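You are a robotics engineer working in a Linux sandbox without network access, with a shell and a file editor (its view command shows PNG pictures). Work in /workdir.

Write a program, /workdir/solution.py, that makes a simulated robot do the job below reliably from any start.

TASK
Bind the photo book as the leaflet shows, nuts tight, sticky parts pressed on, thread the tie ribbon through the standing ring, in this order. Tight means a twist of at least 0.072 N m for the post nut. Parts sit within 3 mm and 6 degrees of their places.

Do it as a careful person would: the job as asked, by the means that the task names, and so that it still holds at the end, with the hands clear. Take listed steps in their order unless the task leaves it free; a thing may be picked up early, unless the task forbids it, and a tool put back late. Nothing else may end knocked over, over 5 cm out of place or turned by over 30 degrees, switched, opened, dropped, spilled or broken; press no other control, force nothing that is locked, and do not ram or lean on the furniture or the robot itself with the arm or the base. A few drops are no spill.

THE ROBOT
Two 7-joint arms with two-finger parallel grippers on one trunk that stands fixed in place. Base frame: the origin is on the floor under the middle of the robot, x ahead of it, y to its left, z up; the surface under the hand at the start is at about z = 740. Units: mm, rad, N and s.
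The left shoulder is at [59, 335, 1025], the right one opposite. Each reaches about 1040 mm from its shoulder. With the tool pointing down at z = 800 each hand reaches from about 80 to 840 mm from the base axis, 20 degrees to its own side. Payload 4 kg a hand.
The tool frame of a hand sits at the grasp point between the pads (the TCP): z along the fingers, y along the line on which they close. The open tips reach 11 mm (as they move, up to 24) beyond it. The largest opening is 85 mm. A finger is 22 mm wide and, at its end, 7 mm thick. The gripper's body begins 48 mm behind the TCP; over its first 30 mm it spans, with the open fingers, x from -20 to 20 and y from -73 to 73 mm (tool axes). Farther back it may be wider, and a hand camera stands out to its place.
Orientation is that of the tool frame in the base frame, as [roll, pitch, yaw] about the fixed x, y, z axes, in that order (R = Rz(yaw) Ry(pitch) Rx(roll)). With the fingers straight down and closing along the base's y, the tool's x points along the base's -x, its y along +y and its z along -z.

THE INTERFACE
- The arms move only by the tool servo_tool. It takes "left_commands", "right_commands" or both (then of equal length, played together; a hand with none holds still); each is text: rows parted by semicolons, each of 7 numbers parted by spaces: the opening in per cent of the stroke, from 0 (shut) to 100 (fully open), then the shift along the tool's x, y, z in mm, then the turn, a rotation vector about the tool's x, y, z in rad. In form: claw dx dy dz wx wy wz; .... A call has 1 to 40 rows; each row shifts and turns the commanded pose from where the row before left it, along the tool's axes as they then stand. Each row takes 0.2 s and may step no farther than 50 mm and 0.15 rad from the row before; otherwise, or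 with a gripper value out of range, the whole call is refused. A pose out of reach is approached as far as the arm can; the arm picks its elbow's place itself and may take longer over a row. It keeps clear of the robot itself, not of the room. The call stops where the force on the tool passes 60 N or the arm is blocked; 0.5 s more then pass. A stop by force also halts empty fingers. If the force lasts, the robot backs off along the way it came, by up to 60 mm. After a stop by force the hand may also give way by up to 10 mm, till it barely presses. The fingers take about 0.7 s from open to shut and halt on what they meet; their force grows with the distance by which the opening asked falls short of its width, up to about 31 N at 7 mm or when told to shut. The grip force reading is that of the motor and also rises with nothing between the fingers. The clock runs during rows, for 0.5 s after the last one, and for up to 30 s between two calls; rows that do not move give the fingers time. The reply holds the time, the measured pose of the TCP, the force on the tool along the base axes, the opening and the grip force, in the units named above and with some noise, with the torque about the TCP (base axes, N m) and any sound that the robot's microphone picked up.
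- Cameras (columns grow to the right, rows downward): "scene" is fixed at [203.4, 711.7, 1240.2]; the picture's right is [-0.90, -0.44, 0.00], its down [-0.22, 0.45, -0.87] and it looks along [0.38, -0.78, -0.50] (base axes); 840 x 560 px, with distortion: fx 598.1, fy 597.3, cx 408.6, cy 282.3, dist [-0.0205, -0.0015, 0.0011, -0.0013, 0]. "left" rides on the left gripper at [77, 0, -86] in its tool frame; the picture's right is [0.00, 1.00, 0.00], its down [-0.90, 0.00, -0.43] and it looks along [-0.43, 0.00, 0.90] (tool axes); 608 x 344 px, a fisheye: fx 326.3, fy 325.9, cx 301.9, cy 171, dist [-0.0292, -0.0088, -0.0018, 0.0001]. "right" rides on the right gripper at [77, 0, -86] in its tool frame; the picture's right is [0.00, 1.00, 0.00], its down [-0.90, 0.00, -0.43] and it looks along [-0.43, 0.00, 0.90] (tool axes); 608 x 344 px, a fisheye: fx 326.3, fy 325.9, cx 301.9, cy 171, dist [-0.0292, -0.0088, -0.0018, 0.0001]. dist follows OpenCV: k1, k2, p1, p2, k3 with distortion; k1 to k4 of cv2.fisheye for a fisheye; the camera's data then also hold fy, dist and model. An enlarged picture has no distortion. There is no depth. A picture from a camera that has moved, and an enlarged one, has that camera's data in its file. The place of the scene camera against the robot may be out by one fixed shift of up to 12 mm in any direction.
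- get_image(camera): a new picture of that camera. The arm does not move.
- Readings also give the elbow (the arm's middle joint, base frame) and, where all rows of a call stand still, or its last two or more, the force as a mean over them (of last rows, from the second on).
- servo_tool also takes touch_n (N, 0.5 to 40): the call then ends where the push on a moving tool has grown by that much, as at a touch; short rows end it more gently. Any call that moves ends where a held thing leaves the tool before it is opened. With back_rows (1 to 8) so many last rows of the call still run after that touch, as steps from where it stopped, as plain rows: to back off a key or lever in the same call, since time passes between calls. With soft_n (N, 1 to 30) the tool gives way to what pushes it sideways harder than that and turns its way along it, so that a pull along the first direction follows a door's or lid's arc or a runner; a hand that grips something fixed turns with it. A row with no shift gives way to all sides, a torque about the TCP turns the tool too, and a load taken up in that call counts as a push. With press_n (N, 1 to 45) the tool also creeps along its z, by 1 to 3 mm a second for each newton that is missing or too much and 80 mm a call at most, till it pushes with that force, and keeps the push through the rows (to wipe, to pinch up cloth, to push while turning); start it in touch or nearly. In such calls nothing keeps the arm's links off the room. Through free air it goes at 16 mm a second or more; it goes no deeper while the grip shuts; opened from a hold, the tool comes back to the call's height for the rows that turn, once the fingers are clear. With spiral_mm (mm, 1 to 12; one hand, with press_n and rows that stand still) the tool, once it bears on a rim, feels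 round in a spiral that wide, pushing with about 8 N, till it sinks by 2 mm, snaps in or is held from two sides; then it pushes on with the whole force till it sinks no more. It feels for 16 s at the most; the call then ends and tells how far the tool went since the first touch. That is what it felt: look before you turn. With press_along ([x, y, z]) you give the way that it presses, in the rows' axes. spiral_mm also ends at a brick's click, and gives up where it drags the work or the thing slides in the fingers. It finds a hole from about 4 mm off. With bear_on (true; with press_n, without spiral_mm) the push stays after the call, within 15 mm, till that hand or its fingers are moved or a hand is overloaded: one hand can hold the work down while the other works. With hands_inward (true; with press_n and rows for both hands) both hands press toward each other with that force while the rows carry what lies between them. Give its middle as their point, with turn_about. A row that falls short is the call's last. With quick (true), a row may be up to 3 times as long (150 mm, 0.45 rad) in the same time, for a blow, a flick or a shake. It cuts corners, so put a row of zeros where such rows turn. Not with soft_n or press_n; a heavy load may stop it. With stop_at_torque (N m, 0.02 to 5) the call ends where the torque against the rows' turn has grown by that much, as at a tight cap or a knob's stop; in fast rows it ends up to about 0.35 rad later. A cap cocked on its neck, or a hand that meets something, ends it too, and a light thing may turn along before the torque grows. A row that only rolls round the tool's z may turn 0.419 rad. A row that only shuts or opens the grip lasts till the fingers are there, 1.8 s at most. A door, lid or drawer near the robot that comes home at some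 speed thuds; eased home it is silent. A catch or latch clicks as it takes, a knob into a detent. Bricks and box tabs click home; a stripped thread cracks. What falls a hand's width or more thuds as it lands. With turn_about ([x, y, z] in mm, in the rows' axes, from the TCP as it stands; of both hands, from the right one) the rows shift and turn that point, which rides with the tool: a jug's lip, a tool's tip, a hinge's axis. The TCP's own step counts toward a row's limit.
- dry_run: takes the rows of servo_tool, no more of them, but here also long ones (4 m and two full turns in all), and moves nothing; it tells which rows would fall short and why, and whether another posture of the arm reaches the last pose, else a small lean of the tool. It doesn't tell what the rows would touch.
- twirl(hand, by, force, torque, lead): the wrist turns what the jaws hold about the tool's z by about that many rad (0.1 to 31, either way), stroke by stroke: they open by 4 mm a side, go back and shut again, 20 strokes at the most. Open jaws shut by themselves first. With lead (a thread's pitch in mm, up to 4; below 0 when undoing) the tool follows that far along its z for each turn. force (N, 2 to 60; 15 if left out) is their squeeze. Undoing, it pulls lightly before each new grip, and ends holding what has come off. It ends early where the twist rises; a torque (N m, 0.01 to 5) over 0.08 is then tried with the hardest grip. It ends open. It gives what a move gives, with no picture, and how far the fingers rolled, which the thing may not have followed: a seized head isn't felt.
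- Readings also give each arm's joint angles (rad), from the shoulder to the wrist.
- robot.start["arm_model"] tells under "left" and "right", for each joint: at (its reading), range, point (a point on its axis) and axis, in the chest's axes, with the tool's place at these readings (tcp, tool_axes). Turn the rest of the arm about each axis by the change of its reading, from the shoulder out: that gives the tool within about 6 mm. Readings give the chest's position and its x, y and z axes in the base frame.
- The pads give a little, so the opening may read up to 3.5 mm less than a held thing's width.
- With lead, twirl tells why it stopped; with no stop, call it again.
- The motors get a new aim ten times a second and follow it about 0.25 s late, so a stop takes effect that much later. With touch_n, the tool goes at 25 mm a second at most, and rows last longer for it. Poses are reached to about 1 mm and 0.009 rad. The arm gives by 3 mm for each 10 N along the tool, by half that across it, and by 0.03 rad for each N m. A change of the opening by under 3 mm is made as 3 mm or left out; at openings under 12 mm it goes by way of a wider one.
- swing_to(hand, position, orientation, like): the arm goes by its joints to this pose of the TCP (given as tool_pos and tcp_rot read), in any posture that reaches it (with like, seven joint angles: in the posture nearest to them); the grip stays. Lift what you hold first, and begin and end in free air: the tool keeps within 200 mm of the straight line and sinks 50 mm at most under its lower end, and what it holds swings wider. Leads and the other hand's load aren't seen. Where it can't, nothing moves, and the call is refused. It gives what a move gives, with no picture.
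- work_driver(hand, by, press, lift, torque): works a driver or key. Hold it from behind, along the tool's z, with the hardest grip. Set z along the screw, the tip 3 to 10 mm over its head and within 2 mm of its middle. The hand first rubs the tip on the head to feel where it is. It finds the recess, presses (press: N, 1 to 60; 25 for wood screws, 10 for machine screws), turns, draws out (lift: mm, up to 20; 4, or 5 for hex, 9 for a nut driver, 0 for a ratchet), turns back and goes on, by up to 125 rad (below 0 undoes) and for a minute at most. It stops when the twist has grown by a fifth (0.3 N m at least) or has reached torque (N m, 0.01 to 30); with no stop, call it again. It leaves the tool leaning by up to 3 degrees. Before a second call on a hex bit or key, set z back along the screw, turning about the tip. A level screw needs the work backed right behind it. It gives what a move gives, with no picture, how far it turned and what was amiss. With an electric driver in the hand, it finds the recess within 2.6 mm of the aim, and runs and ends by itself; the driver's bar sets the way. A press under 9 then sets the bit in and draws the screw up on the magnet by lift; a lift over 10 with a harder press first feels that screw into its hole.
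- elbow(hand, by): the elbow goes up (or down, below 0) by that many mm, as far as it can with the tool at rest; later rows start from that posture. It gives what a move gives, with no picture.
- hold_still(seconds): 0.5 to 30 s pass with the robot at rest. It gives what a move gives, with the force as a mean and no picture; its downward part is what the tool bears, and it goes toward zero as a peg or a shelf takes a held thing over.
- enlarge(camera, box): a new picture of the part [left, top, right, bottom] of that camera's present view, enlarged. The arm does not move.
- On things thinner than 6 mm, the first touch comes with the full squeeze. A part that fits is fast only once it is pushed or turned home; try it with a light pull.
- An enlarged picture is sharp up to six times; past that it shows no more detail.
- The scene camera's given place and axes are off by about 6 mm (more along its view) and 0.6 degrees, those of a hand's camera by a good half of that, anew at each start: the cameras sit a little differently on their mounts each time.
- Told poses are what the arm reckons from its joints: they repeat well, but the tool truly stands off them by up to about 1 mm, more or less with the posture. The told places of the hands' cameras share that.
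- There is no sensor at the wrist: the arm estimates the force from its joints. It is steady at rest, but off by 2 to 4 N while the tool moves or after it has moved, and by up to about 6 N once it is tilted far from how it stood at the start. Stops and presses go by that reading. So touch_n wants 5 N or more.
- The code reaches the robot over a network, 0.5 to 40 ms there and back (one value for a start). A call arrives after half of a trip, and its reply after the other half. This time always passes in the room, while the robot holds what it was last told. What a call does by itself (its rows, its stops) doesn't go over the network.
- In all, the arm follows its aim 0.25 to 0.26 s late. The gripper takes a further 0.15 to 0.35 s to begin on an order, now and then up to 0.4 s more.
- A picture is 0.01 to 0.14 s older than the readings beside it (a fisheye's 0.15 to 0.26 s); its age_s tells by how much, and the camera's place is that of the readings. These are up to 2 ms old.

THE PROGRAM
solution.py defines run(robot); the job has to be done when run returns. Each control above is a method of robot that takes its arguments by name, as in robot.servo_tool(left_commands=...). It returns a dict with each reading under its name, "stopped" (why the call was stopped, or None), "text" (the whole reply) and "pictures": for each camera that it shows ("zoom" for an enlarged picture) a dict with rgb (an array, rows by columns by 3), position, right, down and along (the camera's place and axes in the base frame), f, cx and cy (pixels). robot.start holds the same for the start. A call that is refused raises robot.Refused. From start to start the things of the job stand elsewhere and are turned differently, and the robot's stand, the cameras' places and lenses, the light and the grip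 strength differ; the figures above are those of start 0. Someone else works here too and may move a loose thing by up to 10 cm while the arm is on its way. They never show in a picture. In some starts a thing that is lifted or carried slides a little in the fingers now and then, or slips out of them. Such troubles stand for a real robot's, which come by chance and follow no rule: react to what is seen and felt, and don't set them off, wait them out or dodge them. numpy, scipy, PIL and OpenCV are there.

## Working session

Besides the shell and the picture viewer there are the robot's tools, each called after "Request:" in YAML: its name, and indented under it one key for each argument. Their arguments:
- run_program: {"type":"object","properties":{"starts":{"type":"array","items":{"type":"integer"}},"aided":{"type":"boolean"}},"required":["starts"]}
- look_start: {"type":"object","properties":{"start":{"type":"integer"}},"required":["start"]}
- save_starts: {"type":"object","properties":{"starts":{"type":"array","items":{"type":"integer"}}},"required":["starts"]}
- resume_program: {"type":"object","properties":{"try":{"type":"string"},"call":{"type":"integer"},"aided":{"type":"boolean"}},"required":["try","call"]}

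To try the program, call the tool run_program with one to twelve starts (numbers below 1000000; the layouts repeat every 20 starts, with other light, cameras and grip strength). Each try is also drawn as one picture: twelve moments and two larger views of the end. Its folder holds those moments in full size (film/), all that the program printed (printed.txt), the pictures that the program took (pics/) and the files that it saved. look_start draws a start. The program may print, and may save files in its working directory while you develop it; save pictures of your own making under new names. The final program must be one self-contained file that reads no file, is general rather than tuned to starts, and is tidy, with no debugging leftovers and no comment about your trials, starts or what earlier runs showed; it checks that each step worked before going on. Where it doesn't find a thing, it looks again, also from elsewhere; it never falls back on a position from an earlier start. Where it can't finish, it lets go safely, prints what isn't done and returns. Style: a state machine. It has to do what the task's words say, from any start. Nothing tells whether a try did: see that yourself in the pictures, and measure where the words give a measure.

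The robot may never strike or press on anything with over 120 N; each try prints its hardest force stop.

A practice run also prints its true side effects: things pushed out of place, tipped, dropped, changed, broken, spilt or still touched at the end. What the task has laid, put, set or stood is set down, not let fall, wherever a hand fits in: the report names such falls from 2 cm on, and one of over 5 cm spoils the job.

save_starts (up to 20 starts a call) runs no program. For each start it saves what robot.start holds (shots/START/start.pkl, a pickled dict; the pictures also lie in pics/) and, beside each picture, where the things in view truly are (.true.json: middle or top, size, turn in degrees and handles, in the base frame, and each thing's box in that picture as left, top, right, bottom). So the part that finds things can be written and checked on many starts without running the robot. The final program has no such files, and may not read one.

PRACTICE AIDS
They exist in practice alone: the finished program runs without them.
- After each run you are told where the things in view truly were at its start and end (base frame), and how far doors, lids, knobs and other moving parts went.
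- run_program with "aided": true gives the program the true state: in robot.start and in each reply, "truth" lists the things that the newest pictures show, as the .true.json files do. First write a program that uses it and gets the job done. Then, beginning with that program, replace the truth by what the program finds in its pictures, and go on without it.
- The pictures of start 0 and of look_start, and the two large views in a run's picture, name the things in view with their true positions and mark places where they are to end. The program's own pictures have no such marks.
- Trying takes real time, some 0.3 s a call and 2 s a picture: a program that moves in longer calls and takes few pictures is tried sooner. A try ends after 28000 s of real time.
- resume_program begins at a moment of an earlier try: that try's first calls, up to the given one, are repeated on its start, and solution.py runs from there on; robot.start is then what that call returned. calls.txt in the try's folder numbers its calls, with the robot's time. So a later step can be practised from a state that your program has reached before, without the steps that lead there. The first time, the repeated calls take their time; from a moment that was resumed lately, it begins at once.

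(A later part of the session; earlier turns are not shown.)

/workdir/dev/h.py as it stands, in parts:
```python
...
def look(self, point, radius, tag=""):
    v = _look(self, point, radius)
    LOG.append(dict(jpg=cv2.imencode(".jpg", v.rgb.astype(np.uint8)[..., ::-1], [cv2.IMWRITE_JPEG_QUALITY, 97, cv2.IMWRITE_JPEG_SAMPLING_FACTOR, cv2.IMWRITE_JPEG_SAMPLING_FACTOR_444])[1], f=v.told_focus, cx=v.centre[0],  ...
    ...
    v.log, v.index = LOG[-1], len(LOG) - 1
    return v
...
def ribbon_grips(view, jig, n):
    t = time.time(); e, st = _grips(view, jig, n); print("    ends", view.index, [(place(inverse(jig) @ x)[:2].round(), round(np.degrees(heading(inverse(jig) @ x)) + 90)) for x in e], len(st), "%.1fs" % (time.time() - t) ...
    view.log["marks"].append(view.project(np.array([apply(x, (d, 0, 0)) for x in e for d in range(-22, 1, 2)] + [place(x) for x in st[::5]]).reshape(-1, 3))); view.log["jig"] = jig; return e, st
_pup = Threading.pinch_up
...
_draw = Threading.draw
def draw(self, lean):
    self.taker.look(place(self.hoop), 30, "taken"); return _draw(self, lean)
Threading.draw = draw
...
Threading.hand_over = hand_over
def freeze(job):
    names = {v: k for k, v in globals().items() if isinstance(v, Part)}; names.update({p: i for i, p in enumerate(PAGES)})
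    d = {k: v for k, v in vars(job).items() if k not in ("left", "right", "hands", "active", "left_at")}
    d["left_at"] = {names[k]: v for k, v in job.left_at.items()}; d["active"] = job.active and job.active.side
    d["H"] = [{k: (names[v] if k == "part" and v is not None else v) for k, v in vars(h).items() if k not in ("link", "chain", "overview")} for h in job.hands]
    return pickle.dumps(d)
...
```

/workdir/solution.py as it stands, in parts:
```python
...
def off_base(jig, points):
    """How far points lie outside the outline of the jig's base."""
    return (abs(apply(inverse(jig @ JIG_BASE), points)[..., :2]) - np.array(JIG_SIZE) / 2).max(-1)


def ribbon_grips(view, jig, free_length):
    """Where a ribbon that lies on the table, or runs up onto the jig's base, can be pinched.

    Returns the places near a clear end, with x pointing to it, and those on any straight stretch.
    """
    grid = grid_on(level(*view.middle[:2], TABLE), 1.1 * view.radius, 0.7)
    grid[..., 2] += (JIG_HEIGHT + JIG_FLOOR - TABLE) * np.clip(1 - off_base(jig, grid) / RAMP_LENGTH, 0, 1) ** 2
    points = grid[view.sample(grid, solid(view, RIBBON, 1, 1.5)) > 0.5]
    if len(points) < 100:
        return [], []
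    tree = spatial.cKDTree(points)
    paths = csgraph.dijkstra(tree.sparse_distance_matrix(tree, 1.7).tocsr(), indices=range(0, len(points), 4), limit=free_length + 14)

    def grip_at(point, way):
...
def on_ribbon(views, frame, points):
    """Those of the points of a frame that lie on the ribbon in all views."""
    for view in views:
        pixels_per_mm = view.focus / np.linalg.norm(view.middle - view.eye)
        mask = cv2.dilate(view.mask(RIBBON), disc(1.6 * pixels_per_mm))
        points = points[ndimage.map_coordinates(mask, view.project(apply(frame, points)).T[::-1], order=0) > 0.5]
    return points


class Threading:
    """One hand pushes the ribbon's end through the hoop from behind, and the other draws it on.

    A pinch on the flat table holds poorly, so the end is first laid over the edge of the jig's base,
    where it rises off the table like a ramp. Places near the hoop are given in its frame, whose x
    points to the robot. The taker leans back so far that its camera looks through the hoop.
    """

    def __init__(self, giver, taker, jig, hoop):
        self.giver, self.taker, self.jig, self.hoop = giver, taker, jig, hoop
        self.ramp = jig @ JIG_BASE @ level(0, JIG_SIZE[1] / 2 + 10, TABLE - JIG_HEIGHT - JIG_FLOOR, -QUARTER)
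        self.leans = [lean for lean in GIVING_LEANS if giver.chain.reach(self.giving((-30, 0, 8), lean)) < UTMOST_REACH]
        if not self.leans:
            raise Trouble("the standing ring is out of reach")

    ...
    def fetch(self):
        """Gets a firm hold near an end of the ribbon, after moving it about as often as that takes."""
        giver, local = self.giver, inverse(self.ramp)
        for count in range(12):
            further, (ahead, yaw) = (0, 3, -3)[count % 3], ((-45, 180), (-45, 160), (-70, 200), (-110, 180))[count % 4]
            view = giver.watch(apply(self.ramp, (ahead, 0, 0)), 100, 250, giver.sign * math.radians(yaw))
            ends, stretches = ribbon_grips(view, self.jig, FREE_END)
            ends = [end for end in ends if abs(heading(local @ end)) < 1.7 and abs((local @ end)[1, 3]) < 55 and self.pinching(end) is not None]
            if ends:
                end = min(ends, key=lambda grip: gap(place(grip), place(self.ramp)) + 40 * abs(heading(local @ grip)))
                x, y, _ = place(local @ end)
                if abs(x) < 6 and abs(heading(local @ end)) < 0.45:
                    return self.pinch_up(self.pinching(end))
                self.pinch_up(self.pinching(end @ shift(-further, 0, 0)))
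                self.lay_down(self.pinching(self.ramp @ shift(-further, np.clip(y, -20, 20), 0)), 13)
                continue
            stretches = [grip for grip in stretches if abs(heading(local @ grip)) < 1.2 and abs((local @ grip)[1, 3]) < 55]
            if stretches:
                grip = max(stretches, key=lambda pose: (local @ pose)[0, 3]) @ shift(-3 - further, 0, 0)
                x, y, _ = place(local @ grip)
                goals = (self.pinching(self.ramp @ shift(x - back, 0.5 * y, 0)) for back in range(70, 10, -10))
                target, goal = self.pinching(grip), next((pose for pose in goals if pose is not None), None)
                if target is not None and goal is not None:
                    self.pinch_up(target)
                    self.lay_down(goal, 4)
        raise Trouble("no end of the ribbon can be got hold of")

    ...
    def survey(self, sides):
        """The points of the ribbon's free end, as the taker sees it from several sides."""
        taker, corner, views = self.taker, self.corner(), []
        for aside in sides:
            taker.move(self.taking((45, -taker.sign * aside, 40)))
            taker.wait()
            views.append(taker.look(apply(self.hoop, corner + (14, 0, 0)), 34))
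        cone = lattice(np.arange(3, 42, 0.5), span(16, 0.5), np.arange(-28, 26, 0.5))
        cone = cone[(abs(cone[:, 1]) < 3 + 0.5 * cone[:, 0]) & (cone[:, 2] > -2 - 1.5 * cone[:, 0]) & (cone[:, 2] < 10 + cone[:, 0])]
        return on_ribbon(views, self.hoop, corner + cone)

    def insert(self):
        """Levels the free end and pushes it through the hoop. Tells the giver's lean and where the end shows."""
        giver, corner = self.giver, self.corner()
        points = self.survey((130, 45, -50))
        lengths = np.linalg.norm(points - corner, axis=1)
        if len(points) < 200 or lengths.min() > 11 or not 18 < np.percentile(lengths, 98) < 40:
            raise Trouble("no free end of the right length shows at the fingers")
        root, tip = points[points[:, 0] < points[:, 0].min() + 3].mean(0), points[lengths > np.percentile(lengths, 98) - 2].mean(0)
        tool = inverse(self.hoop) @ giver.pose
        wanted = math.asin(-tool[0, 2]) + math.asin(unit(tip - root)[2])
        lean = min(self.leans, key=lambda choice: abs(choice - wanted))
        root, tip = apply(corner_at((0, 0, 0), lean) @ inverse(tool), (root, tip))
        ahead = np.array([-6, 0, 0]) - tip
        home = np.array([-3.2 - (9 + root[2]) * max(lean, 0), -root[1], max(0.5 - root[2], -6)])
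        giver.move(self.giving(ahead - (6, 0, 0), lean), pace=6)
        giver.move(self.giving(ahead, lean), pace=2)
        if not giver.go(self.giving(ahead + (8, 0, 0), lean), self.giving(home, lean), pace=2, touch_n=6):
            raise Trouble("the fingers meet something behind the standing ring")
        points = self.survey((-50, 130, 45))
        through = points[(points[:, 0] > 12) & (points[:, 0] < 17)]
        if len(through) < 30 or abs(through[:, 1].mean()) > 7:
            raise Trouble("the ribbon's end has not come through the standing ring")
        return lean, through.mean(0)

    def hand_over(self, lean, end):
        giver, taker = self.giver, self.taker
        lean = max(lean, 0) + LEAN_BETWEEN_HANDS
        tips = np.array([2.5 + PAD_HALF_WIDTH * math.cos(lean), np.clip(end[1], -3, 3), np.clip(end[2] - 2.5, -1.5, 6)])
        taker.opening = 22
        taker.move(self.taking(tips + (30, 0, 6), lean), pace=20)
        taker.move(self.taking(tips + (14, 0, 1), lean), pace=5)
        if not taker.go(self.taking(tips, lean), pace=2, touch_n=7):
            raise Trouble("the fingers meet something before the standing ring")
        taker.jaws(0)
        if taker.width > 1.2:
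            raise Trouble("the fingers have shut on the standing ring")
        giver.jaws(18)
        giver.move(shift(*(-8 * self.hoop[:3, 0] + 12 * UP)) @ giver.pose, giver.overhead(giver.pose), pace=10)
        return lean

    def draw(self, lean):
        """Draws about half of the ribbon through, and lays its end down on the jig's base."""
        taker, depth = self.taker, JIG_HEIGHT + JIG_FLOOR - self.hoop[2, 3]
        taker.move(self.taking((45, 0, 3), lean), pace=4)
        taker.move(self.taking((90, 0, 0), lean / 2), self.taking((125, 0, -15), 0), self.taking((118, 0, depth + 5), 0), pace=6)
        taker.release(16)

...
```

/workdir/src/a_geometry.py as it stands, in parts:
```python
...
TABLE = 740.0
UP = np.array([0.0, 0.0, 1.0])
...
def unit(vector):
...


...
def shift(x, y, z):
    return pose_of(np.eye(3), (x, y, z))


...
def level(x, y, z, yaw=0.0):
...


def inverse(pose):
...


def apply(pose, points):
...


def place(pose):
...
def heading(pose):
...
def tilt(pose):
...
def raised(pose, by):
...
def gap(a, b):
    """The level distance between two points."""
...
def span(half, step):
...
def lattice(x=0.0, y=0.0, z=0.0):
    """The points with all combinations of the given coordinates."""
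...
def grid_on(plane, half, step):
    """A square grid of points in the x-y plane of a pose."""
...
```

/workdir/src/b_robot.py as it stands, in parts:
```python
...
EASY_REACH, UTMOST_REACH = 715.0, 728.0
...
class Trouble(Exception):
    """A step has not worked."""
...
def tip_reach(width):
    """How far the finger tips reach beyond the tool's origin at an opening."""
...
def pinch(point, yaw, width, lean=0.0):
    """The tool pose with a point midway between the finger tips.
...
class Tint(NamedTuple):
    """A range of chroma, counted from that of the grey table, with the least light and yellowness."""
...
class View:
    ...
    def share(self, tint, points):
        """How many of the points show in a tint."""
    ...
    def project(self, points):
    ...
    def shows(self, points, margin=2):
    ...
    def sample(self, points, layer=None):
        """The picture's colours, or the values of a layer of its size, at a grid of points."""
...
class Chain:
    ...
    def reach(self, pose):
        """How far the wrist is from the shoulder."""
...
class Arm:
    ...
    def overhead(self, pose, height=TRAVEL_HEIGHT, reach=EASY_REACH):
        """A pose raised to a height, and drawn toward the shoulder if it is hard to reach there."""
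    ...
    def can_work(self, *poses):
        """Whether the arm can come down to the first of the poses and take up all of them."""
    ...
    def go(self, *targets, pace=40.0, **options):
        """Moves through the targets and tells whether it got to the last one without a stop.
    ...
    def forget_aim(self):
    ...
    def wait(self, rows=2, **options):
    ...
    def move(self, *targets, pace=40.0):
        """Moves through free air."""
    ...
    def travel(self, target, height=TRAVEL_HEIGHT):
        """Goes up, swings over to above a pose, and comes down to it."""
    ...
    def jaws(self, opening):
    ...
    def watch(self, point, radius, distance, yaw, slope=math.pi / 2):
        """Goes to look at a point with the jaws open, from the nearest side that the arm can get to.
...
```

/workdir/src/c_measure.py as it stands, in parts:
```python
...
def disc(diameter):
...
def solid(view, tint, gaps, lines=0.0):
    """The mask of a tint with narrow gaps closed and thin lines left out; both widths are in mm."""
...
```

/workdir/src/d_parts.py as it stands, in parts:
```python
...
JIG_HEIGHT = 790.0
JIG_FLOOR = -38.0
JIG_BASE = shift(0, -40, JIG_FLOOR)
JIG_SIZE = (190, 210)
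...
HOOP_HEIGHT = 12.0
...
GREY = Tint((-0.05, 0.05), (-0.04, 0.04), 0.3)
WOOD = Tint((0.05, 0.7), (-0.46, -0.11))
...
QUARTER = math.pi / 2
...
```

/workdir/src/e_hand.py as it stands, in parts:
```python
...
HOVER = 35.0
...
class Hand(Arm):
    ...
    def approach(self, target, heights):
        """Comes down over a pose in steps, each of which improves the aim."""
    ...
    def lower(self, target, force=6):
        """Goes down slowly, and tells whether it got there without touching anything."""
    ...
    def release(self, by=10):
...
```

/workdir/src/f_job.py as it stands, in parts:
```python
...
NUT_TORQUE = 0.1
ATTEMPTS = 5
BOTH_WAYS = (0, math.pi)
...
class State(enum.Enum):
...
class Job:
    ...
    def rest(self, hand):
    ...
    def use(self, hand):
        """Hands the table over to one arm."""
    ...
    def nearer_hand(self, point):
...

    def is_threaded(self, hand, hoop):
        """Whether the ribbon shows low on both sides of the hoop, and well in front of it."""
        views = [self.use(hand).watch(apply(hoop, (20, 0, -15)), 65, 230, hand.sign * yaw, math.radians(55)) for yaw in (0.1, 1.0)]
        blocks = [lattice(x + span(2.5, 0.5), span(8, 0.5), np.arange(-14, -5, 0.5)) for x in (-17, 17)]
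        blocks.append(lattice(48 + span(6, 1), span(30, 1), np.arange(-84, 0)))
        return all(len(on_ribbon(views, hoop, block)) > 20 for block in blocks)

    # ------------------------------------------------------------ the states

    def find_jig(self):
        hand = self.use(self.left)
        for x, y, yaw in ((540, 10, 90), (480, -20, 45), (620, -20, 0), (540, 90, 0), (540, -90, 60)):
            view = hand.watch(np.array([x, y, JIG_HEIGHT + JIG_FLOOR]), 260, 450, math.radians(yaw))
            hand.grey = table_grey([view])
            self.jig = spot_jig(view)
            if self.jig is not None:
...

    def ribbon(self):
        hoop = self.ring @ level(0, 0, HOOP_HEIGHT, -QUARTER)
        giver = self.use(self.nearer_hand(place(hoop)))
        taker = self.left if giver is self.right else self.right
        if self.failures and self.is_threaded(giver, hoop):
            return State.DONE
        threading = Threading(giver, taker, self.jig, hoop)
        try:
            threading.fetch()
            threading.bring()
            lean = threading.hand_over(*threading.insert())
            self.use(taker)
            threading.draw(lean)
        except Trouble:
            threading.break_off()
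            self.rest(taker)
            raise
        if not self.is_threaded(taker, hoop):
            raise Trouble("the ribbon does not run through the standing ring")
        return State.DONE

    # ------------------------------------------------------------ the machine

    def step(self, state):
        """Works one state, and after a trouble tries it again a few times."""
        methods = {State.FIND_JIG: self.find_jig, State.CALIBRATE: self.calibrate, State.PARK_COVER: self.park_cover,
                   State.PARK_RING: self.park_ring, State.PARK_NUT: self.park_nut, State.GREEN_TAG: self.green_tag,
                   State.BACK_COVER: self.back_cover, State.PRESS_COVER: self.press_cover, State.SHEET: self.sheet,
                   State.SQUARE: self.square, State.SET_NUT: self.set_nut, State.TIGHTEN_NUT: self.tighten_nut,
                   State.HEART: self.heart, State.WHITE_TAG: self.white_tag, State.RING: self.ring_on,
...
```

View /workdir/tmp/a.png

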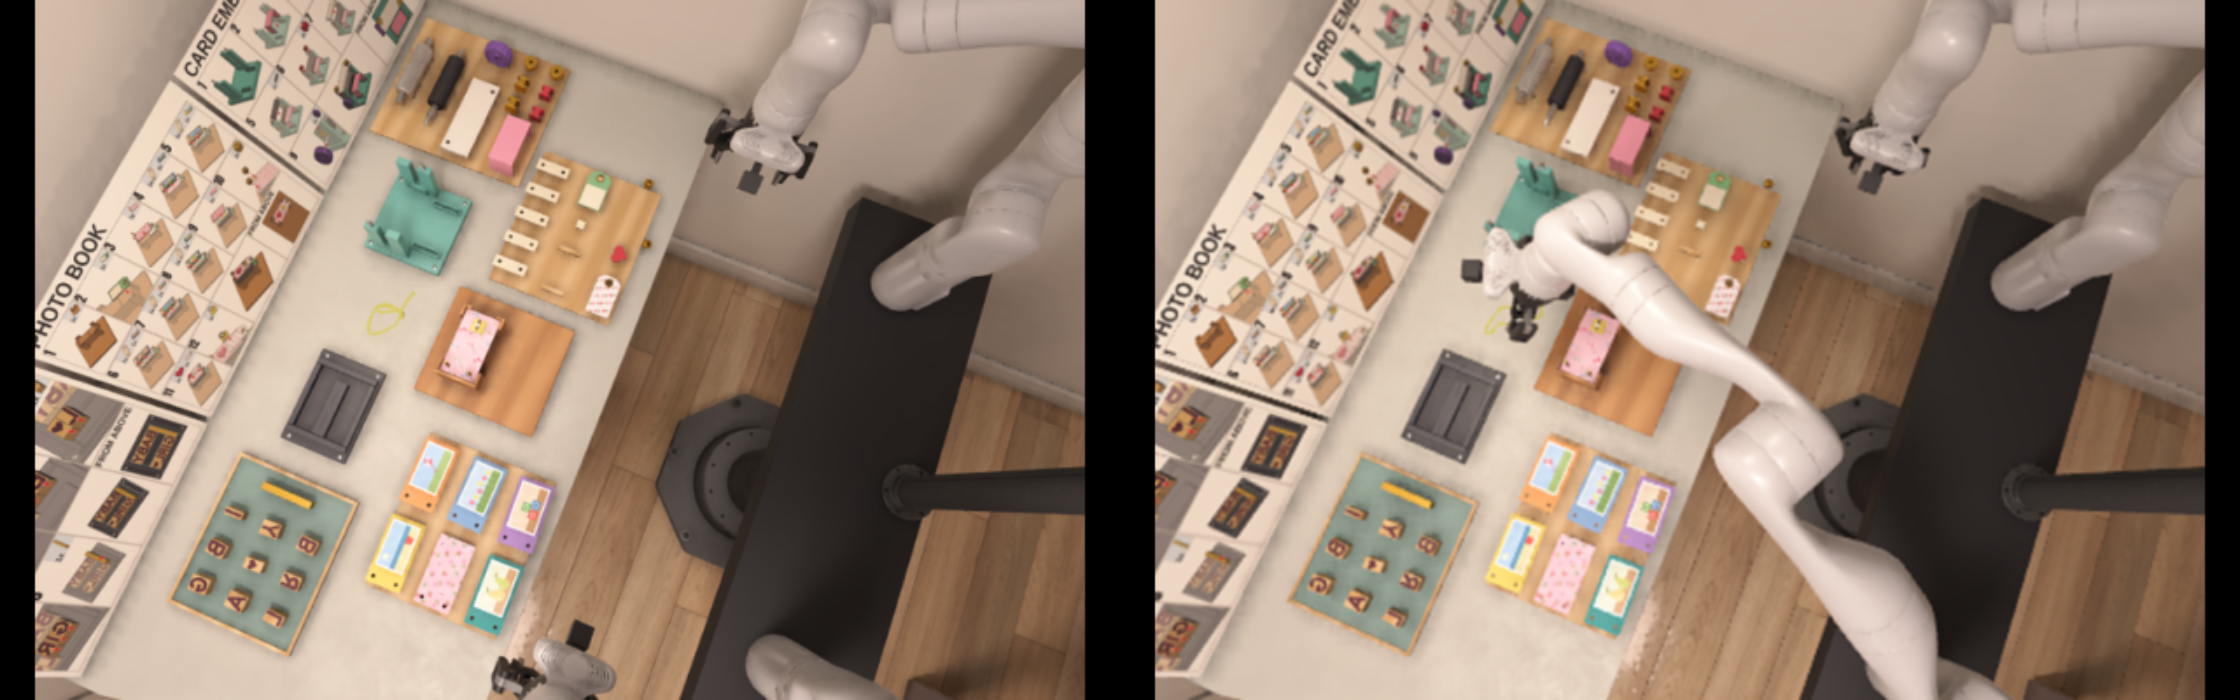

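```bash
cd /workdir; cp -r src src_bak_049; cat > src/e_ribbon.py <<'E'
# ---------------------------------------------------------------- the ribbon

RIBBON = Tint((-0.3, 0.06), (-9.0, -0.3))
FREE_ENDS = (21.0, 23.5, 19.0, 22.0, 25.0, 20.0)
PAD_HALF_WIDTH = 11.0
BASE_TOP = JIG_HEIGHT + JIG_FLOOR
RAMP_LENGTH = 35.0
PINCHING_FORCE = 16.0
PINCHING_LEANS = np.radians(np.arange(0, 25))
GIVING_LEANS = np.radians(np.arange(-16, 11))
LEAN_BETWEEN_HANDS = math.radians(42)
GRIPPER_HULL = np.concatenate([lattice((-deep, deep), (-wide, wide), z) for deep, wide, z in ((11, 15, 24), (11, 40, -20), (20, 58, -50))])


def corner_at(point, lean):
    """The tool pose with the front corner of the shut pads at a point, and the camera on the -x side."""
    return pinch(point, 0, 0, lean) @ shift(PAD_HALF_WIDTH, 0, 0)


def off_base(jig, points):
    """How far points lie outside the outline of the jig's base."""
    return (abs(apply(inverse(jig @ JIG_BASE), points)[..., :2]) - np.array(JIG_SIZE) / 2).max(-1)


def ribbon_grips(view, jig, free_length):
    """Where a ribbon that lies on the table, or runs up onto the jig's base, can be pinched.

    Returns the places near an end, with x pointing to it, each with a measure of how much more of
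    the ribbon lies in the fingers' way; and the places on any straight stretch.
    """
    grid = grid_on(level(*view.middle[:2], TABLE), 1.1 * view.radius, 0.7)
    grid[..., 2] += (BASE_TOP - TABLE) * np.clip(1 - off_base(jig, grid) / RAMP_LENGTH, 0, 1) ** 2
    points = grid[view.sample(grid, solid(view, RIBBON, 1, 1.5)) > 0.5]
    if len(points) < 100:
        return [], []
    tree = spatial.cKDTree(points)
    steps = tree.sparse_distance_matrix(tree, 1.7).tocsr()
    paths = csgraph.dijkstra(steps, indices=range(0, len(points), 4), limit=free_length + 14)

    def grip_at(point, way):
        on_base = off_base(jig, point) < -3
        grip = level(*point[:2], BASE_TOP if on_base else TABLE, math.atan2(way[1], way[0]))
        soles = apply(grip, lattice(np.arange(-22.5, 3, 3), span(15, 5)))
        bare = sum(view.share(tint, soles) for tint in (GREY, WOOD, RIBBON)) > 0.6
        return [grip] if bare and (on_base or off_base(jig, soles).min() > 1.5) else []

    def grip_near_end(path):
        for first, middle, last in ((free_length - 6, free_length, free_length + 12), (5, 13, 13)):
            before, known, behind = (points[abs(path - length) < 1.5] for length in (first, middle, last))
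            if min(map(len, (before, known, behind))) >= 10 and np.ptp(behind, axis=0).max() < 9:
                way = unit((before.mean(0) - behind.mean(0)) * (1, 1, 0))
                return grip_at(known.mean(0) - (free_length - middle) * way, way)
        return []

    ends, stretches = [], []
    lopsided = np.array([np.linalg.norm(point - points[path < 10].mean(0)) for point, path in zip(points[::4], paths)])
    for index in np.argsort(-lopsided):
        point, path = points[4 * index], paths[index]
        close = points[path < 10]
        beyond = 3 * point - 2 * close.mean(0)
        if lopsided[index] < 0.5 and 100 < len(close) < 240 and index % 3 == 0:
            way = np.linalg.svd(close - close.mean(0), full_matrices=False)[2][0]
            stretches += grip_at(point, way * np.sign(-way @ jig[:3, 1]))
        elif lopsided[index] > 3.8 and 45 < len(close) < 130 and view.shows(beyond) and gap(beyond, view.middle) < 1.1 * view.radius:
            for grip in grip_near_end(path):
                x, y, _ = apply(inverse(grip), points).T
                strays = np.sum((abs(x + PAD_HALF_WIDTH) < PAD_HALF_WIDTH) & (abs(abs(y) - 10) < 3.5)) / 50
                if all(gap(place(grip), place(end)) > 10 for end, _ in ends):
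                    ends.append((grip, strays))
    return ends, stretches


def on_ribbon(views, frame, points):
    """Those of the points of a frame that lie on the ribbon in all views."""
    for view in views:
        pixels_per_mm = view.focus / np.linalg.norm(view.middle - view.eye)
        mask = cv2.dilate(view.mask(RIBBON), disc(1.6 * pixels_per_mm))
        points = points[ndimage.map_coordinates(mask, view.project(apply(frame, points)).T[::-1], order=0) > 0.5]
    return points


class Threading:
    """One hand pushes the ribbon's end through the hoop from behind, and the other draws it on.

    Places near the hoop are given in its frame, whose x points to the robot. The taker leans back
    so far that its camera looks through the hoop.
    """

    def __init__(self, giver, taker, jig, hoop):
        self.giver, self.taker, self.jig, self.hoop = giver, taker, jig, hoop
        self.yard = jig @ level(0, 110, TABLE - JIG_HEIGHT, -QUARTER)
        self.spare_place = self.yard
        self.leans = [lean for lean in GIVING_LEANS if giver.chain.reach(self.giving((-30, 0, 10), lean)) < UTMOST_REACH]
        if not self.leans:
            raise Trouble("the standing ring is out of reach")
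        self.behind = giver.overhead(self.giving((-48, 0, 12), self.nearest_lean(0.0)), 0, UTMOST_REACH)
        self.aside = self.taking((60, -taker.sign * 190, 55))

    def nearest_lean(self, wanted):
        return min(self.leans, key=lambda lean: abs(lean - wanted))

    def giving(self, point, lean):
        return self.hoop @ corner_at(point, lean)

    def taking(self, point, lean=math.radians(45)):
        return self.hoop @ pinch(point, math.pi, 0, -lean)

    def corner(self):
        return apply(inverse(self.hoop) @ self.giver.pose, (-PAD_HALF_WIDTH, 0, tip_reach(0)))

    def pinching(self, grip):
        """The giver's most upright pose for a grip behind the book, or None. Upright it holds best."""
        poses = (grip @ corner_at((0, 0, 0), lean) for lean in PINCHING_LEANS)
        pose = next((pose for pose in poses if self.giver.chain.reach(raised(pose, 30)) < UTMOST_REACH - 1), None)
        if pose is None or abs(heading(inverse(self.yard) @ grip)) > 2.2:
            return None
        x, y, _ = apply(inverse(self.jig) @ pose, GRIPPER_HULL).T
        return pose if abs(x).max() < 105 and y.min() > 36 and self.giver.can_work(pose) else None

    def pinch_up(self, target):
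        giver = self.giver
        giver.opening = 15
        giver.travel(raised(target, 30))
        giver.approach(target, (20, 16))
        if not giver.go(raised(target, 4), pace=3, touch_n=7) or giver.lower(raised(target, -8), 5):
            raise Trouble("the fingers do not come down beside the ribbon")
        giver.wait(4, press_n=PINCHING_FORCE)
        giver.opening = 0
        giver.wait(8, press_n=PINCHING_FORCE)
        giver.forget_aim()
        giver.go(raised(target, 30), pace=6)

    def lay_down(self, target):
        giver = self.giver
        giver.move(giver.overhead(target, giver.pose[2, 3], UTMOST_REACH), raised(target, 16), pace=10)
        giver.go(raised(target, 4), pace=4, touch_n=7)
        giver.release(16)

    def stir(self, stretches, count):
        """Drags a stretch of the ribbon to where it has more room, so that an end trails after it."""
        local = inverse(self.yard)
        for grip in sorted(stretches, key=lambda pose: gap(place(local @ pose), (45 - 30 * (count % 3), 0)))[:40]:
            x, y, _ = place(local @ grip)
            goals = (self.yard @ shift(x + way * math.copysign(1, -x), -math.copysign(20, y), 0) for way in (50, 35, 20))
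            target, goal = self.pinching(grip), next((pose for pose in map(self.pinching, goals) if pose is not None), None)
            if target is not None and goal is not None:
                self.pinch_up(target)
                return self.lay_down(goal)

    def pinch_end(self, count):
        """Looks for an end of the ribbon and pinches it up. Tells whether there was one to try."""
        giver = self.giver
        ahead, yaw = ((-10, 180), (-10, 165), (-45, 195))[count % 3]
        view = giver.watch(apply(self.yard, (ahead, 0, 0)), 100, 250, giver.sign * math.radians(yaw))
        ends, stretches = ribbon_grips(view, self.jig, FREE_ENDS[count % len(FREE_ENDS)])
        choices = [(inverse(self.yard) @ end, self.pinching(end), strays) for end, strays in ends]
        choices = [(strays + abs(heading(end)) - 4 * tilt(target) - 0.003 * end[0, 3], end[1, 3], target)
                   for end, target, strays in choices if target is not None]
        if not choices:
            self.stir(stretches, count)
            return False
        _, side, target = min(choices, key=lambda choice: choice[0])
        self.spare_place = self.yard @ shift(10, math.copysign(40, side), 0)
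        self.pinch_up(target)
        return True

    def survey(self, sides):
        """The points of the ribbon's free end, as the taker sees it from several sides."""
        taker, corner, views = self.taker, self.corner(), []
        for aside in sides:
            taker.move(self.taking((45, -taker.sign * aside, 40)))
            taker.wait()
            views.append(taker.look(apply(self.hoop, corner + (14, 0, 0)), 34))
        cone = lattice(np.arange(3, 42, 0.5), span(16, 0.5), np.arange(-28, 26, 0.5))
        cone = cone[(abs(cone[:, 1]) < 3 + 0.5 * cone[:, 0]) & (cone[:, 2] > -2 - 1.8 * cone[:, 0]) & (cone[:, 2] < 10 + cone[:, 0])]
        return on_ribbon(views, self.hoop, corner + cone)

    def free_end(self):
        """The root and the tip of the end that stands out from the giver's fingers, or None."""
        points = self.survey((130, 45, -50))
        lengths = np.linalg.norm(points - self.corner(), axis=1)
        if len(points) < 200 or lengths.min() > 11 or not 17 < np.percentile(lengths, 98) < 36:
            return None
        return points[points[:, 0] < points[:, 0].min() + 3].mean(0), points[lengths > np.percentile(lengths, 98) - 2].mean(0)

    def fetch(self, first):
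        """Brings an end of the ribbon to behind the hoop; a pinch may well miss it."""
        giver, taker = self.giver, self.taker
        taker.opening = 0
        taker.travel(self.aside)
        for count in range(first, first + 7):
            if self.pinch_end(count):
                giver.move(giver.overhead(giver.pose, self.behind[2, 3], UTMOST_REACH), self.behind, pace=12)
                end = self.free_end()
                if end is not None:
                    return end
                self.break_off()
        raise Trouble("no end of the ribbon can be got hold of")

    def push_through(self, root, tip, height):
        """Levels the free end, leads its tip into the hoop at a height, and brings the fingers up to the hoop."""
        giver, tool = self.giver, inverse(self.hoop) @ self.giver.pose
        lean = self.nearest_lean(math.asin(-tool[0, 2]) + math.asin(unit(tip - root)[2]))
        root, tip = apply(corner_at((0, 0, 0), lean) @ inverse(tool), (root, tip))
        lowest = -5.5 - 2 * PAD_HALF_WIDTH * min(lean, 0)
        ahead = np.array([-6 - tip[0], -tip[1], max(height - tip[2], lowest)])
        home = np.array([-3.2 - (6 + root[2]) * max(lean, 0), -root[1], max(2.5 - root[2], lowest)])
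        for back, pace in ((6, 6), (0, 2)):
            giver.move(giver.overhead(self.giving(ahead - (back, 0, 0), lean), 0, UTMOST_REACH + 4), pace=pace)
        if not giver.go(self.giving(ahead + (min(8, home[0] - ahead[0]), 0, 0), lean), self.giving(home, lean), pace=2, touch_n=6):
            raise Trouble("the fingers meet something behind the standing ring")
        return lean

    def insert(self, end):
        """Pushes the free end through the hoop. Tells the giver's lean and where the end shows."""
        for height in (0, 2.5, -2.5):
            lean = self.push_through(*end, height)
            points = self.survey((-50, 130, 45))
            through = points[(points[:, 0] > 10) & (points[:, 0] < 15)]
            if len(through) > 30 and abs(through[:, 1].mean()) < 7 and through[:, 2].mean() < 8:
                return lean, through.mean(0)
            self.giver.move(self.giving(self.corner() - (20, 0, 0), lean), self.behind, pace=5)
            end = self.free_end()
            if end is None:
                break
        raise Trouble("the ribbon's end has not come through the standing ring")

    def hand_over(self, lean, end):
        giver, taker = self.giver, self.taker
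        lean = max(lean, 0) + LEAN_BETWEEN_HANDS
        tips = np.array([2.5 + PAD_HALF_WIDTH * math.cos(lean), np.clip(end[1], -3, 3), np.clip(end[2] - 5, -2.3, 3)])
        taker.opening = 22
        taker.move(self.taking(tips + (30, 0, 6), lean), pace=20)
        taker.move(self.taking(tips + (14, 0, 1), lean), pace=5)
        if not taker.go(self.taking(tips, lean), pace=2, touch_n=7):
            raise Trouble("the fingers meet something before the standing ring")
        taker.jaws(0)
        if taker.width > 1.2:
            raise Trouble("the fingers have shut on the standing ring")
        giver.jaws(18)
        giver.wait(3)
        giver.move(shift(*(-8 * self.hoop[:3, 0] + 12 * UP)) @ giver.pose, giver.overhead(giver.pose), pace=10)
        return lean

    def draw(self, hand, posing, leans):
        """Draws about half of the ribbon through, and lays its end down on the jig's base."""
        way = (45, 0, 3), (90, 0, 0), (128, 0, -15), (122, 0, BASE_TOP - self.hoop[2, 3] + 5)
        first, *others = map(posing, way, leans)
        hand.move(first, pace=4)
        hand.move(*others, pace=6)
        hand.release(16)

    def draw_on(self, outlet):
        """Takes an end that lies through the hoop, where it stands out over the ring's foot, and draws it on."""
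        giver = self.giver
        target = self.giving((2 * PAD_HALF_WIDTH + 12.5, outlet[1], 0.8 - HOOP_HEIGHT), 0)
        giver.opening = 14
        giver.travel(raised(target, HOVER))
        giver.approach(target, (20, 12, 8, 6))
        if not giver.lower(target, 5):
            giver.go(raised(giver.pose, 0.4))
        giver.jaws(0)
        self.draw(giver, self.giving, (0, 0.2, 0.35, 0.35))

    def check(self):
        """Where the ribbon comes out of the hoop, or None, and whether it has been drawn well through."""
        giver, hoop = self.giver, self.hoop
        views = [giver.watch(apply(hoop, (20, 0, -15)), 65, 230, giver.sign * yaw, math.radians(55)) for yaw in (0.1, 1.0)]
        inlet, outlet = (on_ribbon(views, hoop, lattice(x + span(2.5, 0.5), span(8, 0.5), np.arange(-14, -5, 0.5))) for x in (-17, 17))
        hanging = on_ribbon(views, hoop, lattice(48 + span(6, 1), span(30, 1), np.arange(-84, 0)))
        return (outlet.mean(0), len(hanging) > 20) if min(len(inlet), len(outlet)) > 20 else (None, False)

    def break_off(self):
        """Takes the taker away from the hoop, and has the giver lay down what it may hold behind it."""
        giver, taker = self.giver, self.taker
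        if gap(place(taker.pose), place(self.hoop)) < 45:
            taker.jaws(22)
            taker.go(shift(*(35 * self.hoop[:3, 0] + 25 * UP)) @ taker.pose, pace=8)
        taker.opening = 0
        taker.move(taker.overhead(taker.pose, self.aside[2, 3]), self.aside)
        if giver.opening == 0 and giver.pose[2, 3] > self.hoop[2, 3] and self.corner()[0] < 0:
            giver.go(shift(*(-20 * self.hoop[:3, 0])) @ giver.pose, self.behind, pace=5)
            self.lay_down(next(pose for pose in map(self.pinching, (self.spare_place, self.yard)) if pose is not None))


E
python - <<'E'
import re
s=open('/workdir/src/f_job.py').read()
a=s.index("    def is_threaded(self"); b=s.index("    # ------------------------------------------------------------ the states")
s=s[:a]+s[b:]
a=s.index("    def ribbon(self):"); b=s.index("    # ------------------------------------------------------------ the machine")
s=s[:a]+'''    def ribbon(self):
        hoop = self.ring @ level(0, 0, HOOP_HEIGHT, -QUARTER)
        giver = self.use(self.nearer_hand(place(hoop)))
        taker = self.left if giver is self.right else self.right
        threading = Threading(giver, taker, self.jig, hoop)
        outlet, drawn = threading.check() if self.failures else (None, False)
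        if outlet is None:
            try:
                lean = threading.hand_over(*threading.insert(threading.fetch(self.failures)))
            except Trouble:
                threading.break_off()
                self.rest(taker)
                raise
            threading.draw(self.use(taker), threading.taking, (lean, lean / 2, 0, 0))
            self.use(giver)
        elif not drawn:
            threading.draw_on(outlet)
        if not drawn and not threading.check()[1]:
            raise Trouble("the ribbon does not run well through the standing ring")
        return State.DONE

'''+s[b:]
s=s.replace("ATTEMPTS = 5","ATTEMPTS = 6")
open('/workdir/src/f_job.py','w').write(s)
h=open('/workdir/dev/h.py').read()
h=h.replace('''round(np.degrees(heading(inverse(jig) @ x)) + 90)) for x in e]''','''round(np.degrees(heading(inverse(jig) @ x)) + 90), q) for x, q in e]''').replace("for x in e for d in","for x, _ in e for d in")
h=h.replace('''def draw(self, lean):
    self.taker.look(place(self.hoop), 30, "taken"); return _draw(self, lean)''','''def draw(self, hand, *a):
    hand.look(place(self.hoop), 30, "taken"); return _draw(self, hand, *a)''')
h=h.replace('''def freeze(job):''','''_thr = Threading.push_through
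def push_through(self, root, tip, height):
    c = self.corner(); print("    through root", root - c, "tip", tip - c, "droop %.0f" % -np.degrees(math.asin(unit(tip - root)[2]))); return _thr(self, root, tip, height)
Threading.push_through = push_through
def freeze(job):''')
open('/workdir/dev/h.py','w').write(h)
E
cat tmp/r2.py; grep -vE "fit |^    ends" runs/049_start15/out.txt | cut -c1-190 | head -70
```

```text
exec(open('/workdir/dev/lib.py').read())
ims=[];lab=[]
for r,jig,ids in (('046_start1',(535,-45),(37,49,55,57)),('046_start3',(585,56),(48,52)),('046_start12',(485,-44),(46,58)),('046_start8',(685,55),(61,)),('046_start2',(685,-46),(52,)),('048_start14',(485,-95),(5,)),('048_start12',(485,-44),(10,))):
    L=runlog(r); J=level(*jig,790,-math.pi/2)
    for i in ids:
        v=lv(L[i]); t=time.time(); e,st=ribbon_grips(v,J,27); print(r,i,[(place(inverse(J)@x)[:2].round(),round(np.degrees(heading(inverse(J)@x))+90)) for x in e],len(st),'%.1f'%(time.time()-t))
        ims.append(draw(v,[([apply(x,(d,0,0)) for x in e for d in range(-22,1,2)],(255,0,0)),([place(x) for x in st],(0,0,255))])); lab.append(f'{r} {i}')
sheet(ims,'/workdir/tmp/a.png',6,300,lab)
== 0 FIND_JIG call 0 t 0.0 pic 0 laid 0 fail 0 17:23:36
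== 1 CALIBRATE call 6 t 11.2 pic 1 laid 0 fail 0 17:23:45
== 2 PARK_COVER call 66 t 99.8 pic 14 laid 0 fail 0 17:24:54
    body [15, 16, 17] measure_cover/inspect 0.93 [ 525.3 -362.9  753.9] rpy [-6.1 -4.9 46.1] tilt 8 0.2s
    hind [15, 16, 17] best 0 [0.9] 10.0s
    jaws right t 153.5 17:25:42 [ 550.1 -330.8  796.3] F [-0.6, 1.2, 2.0] w 42.3 g 18.0
    STOP play/go/lower/set_down touch [524.0, 84.7, 793.1] [-1.4, -0.8, 2.2]
    jaws right t 166.2 17:25:54 [524.   84.7 793.1] F [-1.1, -0.4, 1.9] w 52.5 g 0.0
    off [ 0.1 -0.1  2.2] rpy [-0.2  0.   0.7]
== 3 PARK_RING call 104 t 172.2 pic 20 laid 0 fail 0 17:25:59
    body [21, 22, 23] measure_ring/inspect 0.93 [ 641.6 -205.   757.7] rpy [ -0.5   0.7 125.7] tilt 1 0.4s
    hind [21, 22, 23] best 2 [0.6 0.6 0.9 0.9] 2.1s
    jaws right t 229.2 17:26:40 [ 641.6 -204.6  790. ] F [-0.5, 0.7, 1.4] w 17.8 g 19.3
    STOP play/go/lower/set_down touch [531.7, -37.8, 789.5] [-0.9, 0.2, 2.4]
    jaws right t 242.9 17:26:53 [531.7 -37.8 789.5] F [-0.7, 0.4, 1.7] w 28.0 g 0.1
    body [25, 26, 27] measure_ring/inspect 0.89 [531.2 -37.5 757.2] rpy [-0.9 -6.2 90.1] tilt 6 0.3s
== 4 BACK_COVER call 156 t 279.6 pic 28 laid 0 fail 0 17:27:17
    jaws right t 306.6 17:27:35 [523.9  84.8 792.9] F [0.9, 0.5, 0.9] w 42.3 g 17.7
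    STOP play/go/lower/put_between_guides touch [634.2, 50.1, 837.9] [-0.9, 1.1, 1.9]
While laying the back cover in the jig: the back cover does not go between the guides.
    STOP play/go/lower/set_down touch [523.6, 84.9, 792.0] [0.0, 0.7, 1.8]
    jaws right t 328.1 17:27:56 [523.6  84.9 792.1] F [0.0, 0.6, 1.5] w 52.5 g 0.1
== 5 BACK_COVER call 185 t 329.9 pic 31 laid 0 fail 1 17:27:57
    off [ 0.5  0.1 -1. ] rpy [0.  0.8 0.1]
== 6 PRESS_COVER call 193 t 347.4 pic 33 laid 0 fail 0 17:28:08
== 7 RING call 197 t 350.7 pic 34 laid 0 fail 0 17:28:11
While sticking on the standing ring: the standing ring has moved.
    jaws right t 360.0 17:28:17 [531.1 -38.  820.3] F [-1.1, 1.1, 1.0] w 23.4 g 0.0
== 8 RING call 205 t 361.7 pic 35 laid 0 fail 1 17:28:18
    body [35, 36, 37] measure_ring/inspect 0.97 [527.7 -43.2 756.3] rpy [ 1.4 -1.1 94.5] tilt 2 0.4s
    jaws right t 414.7 17:28:53 [528.  -42.8 784.2] F [-0.4, 0.4, 2.1] w 2.1 g 17.5
    STOP play/go/lower/push touch [634.6, -29.0, 827.2] [-0.9, 1.5, 2.8]
    push right t 449.1 17:29:47 [633.9 -30.3 825.7] F [-1.5, 0.4, 1.0] w 2.1 g 17.5
    jaws right t 450.9 17:29:49 [634.  -30.2 825.5] F [-0.7, 0.3, 0.5] w 16.1 g 0.0
    body [39, 40, 41] measure_ring/inspect 0.65 [633.1 -31.5 795.4] rpy [13.3 13.3 91.4] tilt 19 0.5s
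    off [ 2.  -1.8  0. ] rpy [0.  0.  1.1]
While sticking on the standing ring: the standing ring has stuck beside its place.
    jaws right t 488.9 17:30:12 [643.3 -12.3 910.3] F [-0.6, 1.9, 1.5] w 85.0 g 0.1
== 9 RING call 273 t 490.6 pic 42 laid 0 fail 2 17:30:13
    body [42, 43, 44] measure_ring/inspect 0.72 [633.3 -31.4 795.6] rpy [ 10.9  -7.1 179.4] tilt 13 0.7s
    hind [42, 43, 44] best 0 [0.5 0.5 0.6 0.6] 3.0s
    jaws right t 533.9 17:30:46 [637.2 -27.9 826.6] F [-1.1, 0.9, 1.3] w 2.1 g 17.5
    STOP play/go/lower/set_down touch [532.2, -39.3, 783.2] [-1.2, 0.8, 1.7]
    jaws right t 544.9 17:31:02 [532.2 -39.3 783.3] F [-1.3, 0.9, 0.6] w 16.1 g 0.1
    body [46, 47, 48] measure_ring/inspect 0.98 [531.7 -36.7 752.8] rpy [-0.2  0.8 90.4] tilt 1 0.7s
    jaws right t 591.6 17:31:34 [531.6 -35.8 780.9] F [0.1, 1.2, 0.6] w 2.1 g 17.5
    STOP play/go/lower/push touch [634.9, -28.3, 826.2] [-1.5, -0.2, 3.4]
    push right t 618.8 17:32:19 [634.4 -28.6 825.9] F [-0.5, 0.1, 0.5] w 2.1 g 17.5
    jaws right t 620.6 17:32:20 [634.4 -28.7 826. ] F [-0.7, 0.2, 0.7] w 16.1 g 0.1
    body [50, 51, 52] measure_ring/inspect 0.66 [633.8 -30.5 795.4] rpy [ 10.9  -7.5 179. ] tilt 13 0.8s
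    off [ 1.  -1.1  0. ] rpy [0.  0.  0.1]
== 10 RIBBON call 363 t 656.2 pic 53 laid 0 fail 0 17:32:44
    pinch [ 16. 122.] lean 11
    STOP play/go/lower/pinch_up touch [762.8, -10.8, 765.9] [-1.9, 0.9, 2.7]
    jaws right t 685.9 17:33:04 [719.3 -11.3 777.4] F [-0.9, 0.5, 0.9] w 16.1 g 0.1
    pinch [ 16. 122.] lean 12
    STOP play/go/lower/pinch_up touch [762.5, -11.7, 765.8] [-1.1, -0.5, 2.3]
    jaws right t 713.9 17:33:29 [721.2 -10.1 777.2] F [-0.9, 1.4, 1.0] w 16.1 g 0.0
    pinch [-16. 129.] lean 16
    STOP play/go/lower/pinch_up touch [767.3, 21.0, 766.1] [-1.8, 1.9, 2.7]
    jaws right t 741.9 17:33:50 [714.7  20.6 777.6] F [-1.1, 0.7, 0.1] w 16.1 g 0.1
    pinch [ 3. 94.] lean 8
    STOP play/go/lower/pinch_up touch [736.1, 1.4, 765.3] [-0.8, 1.7, 3.8]
    jaws right t 769.0 17:34:11 [718.4   1.5 777.2] F [-0.8, 1.3, 1.3] w 16.1 g 0.0
    pinch [-15. 132.] lean 18
    STOP play/go/lower/pinch_up touch [769.3, 19.2, 766.7] [-1.5, 0.3, 1.4]
    jaws right t 796.2 17:34:36 [720.1  20.8 777.1] F [-0.8, 1.3, 1.0] w 16.1 g 0.0
    pinch [-15.  71.] lean 6
    STOP play/go/lower/pinch_up touch [713.9, 19.1, 765.2] [-0.7, 1.3, 2.6]
    ribbon [59, 60, 61] survey/insert 3749 [-43.58  -4.68  -1.92] [-33.08   2.32  21.58]
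```

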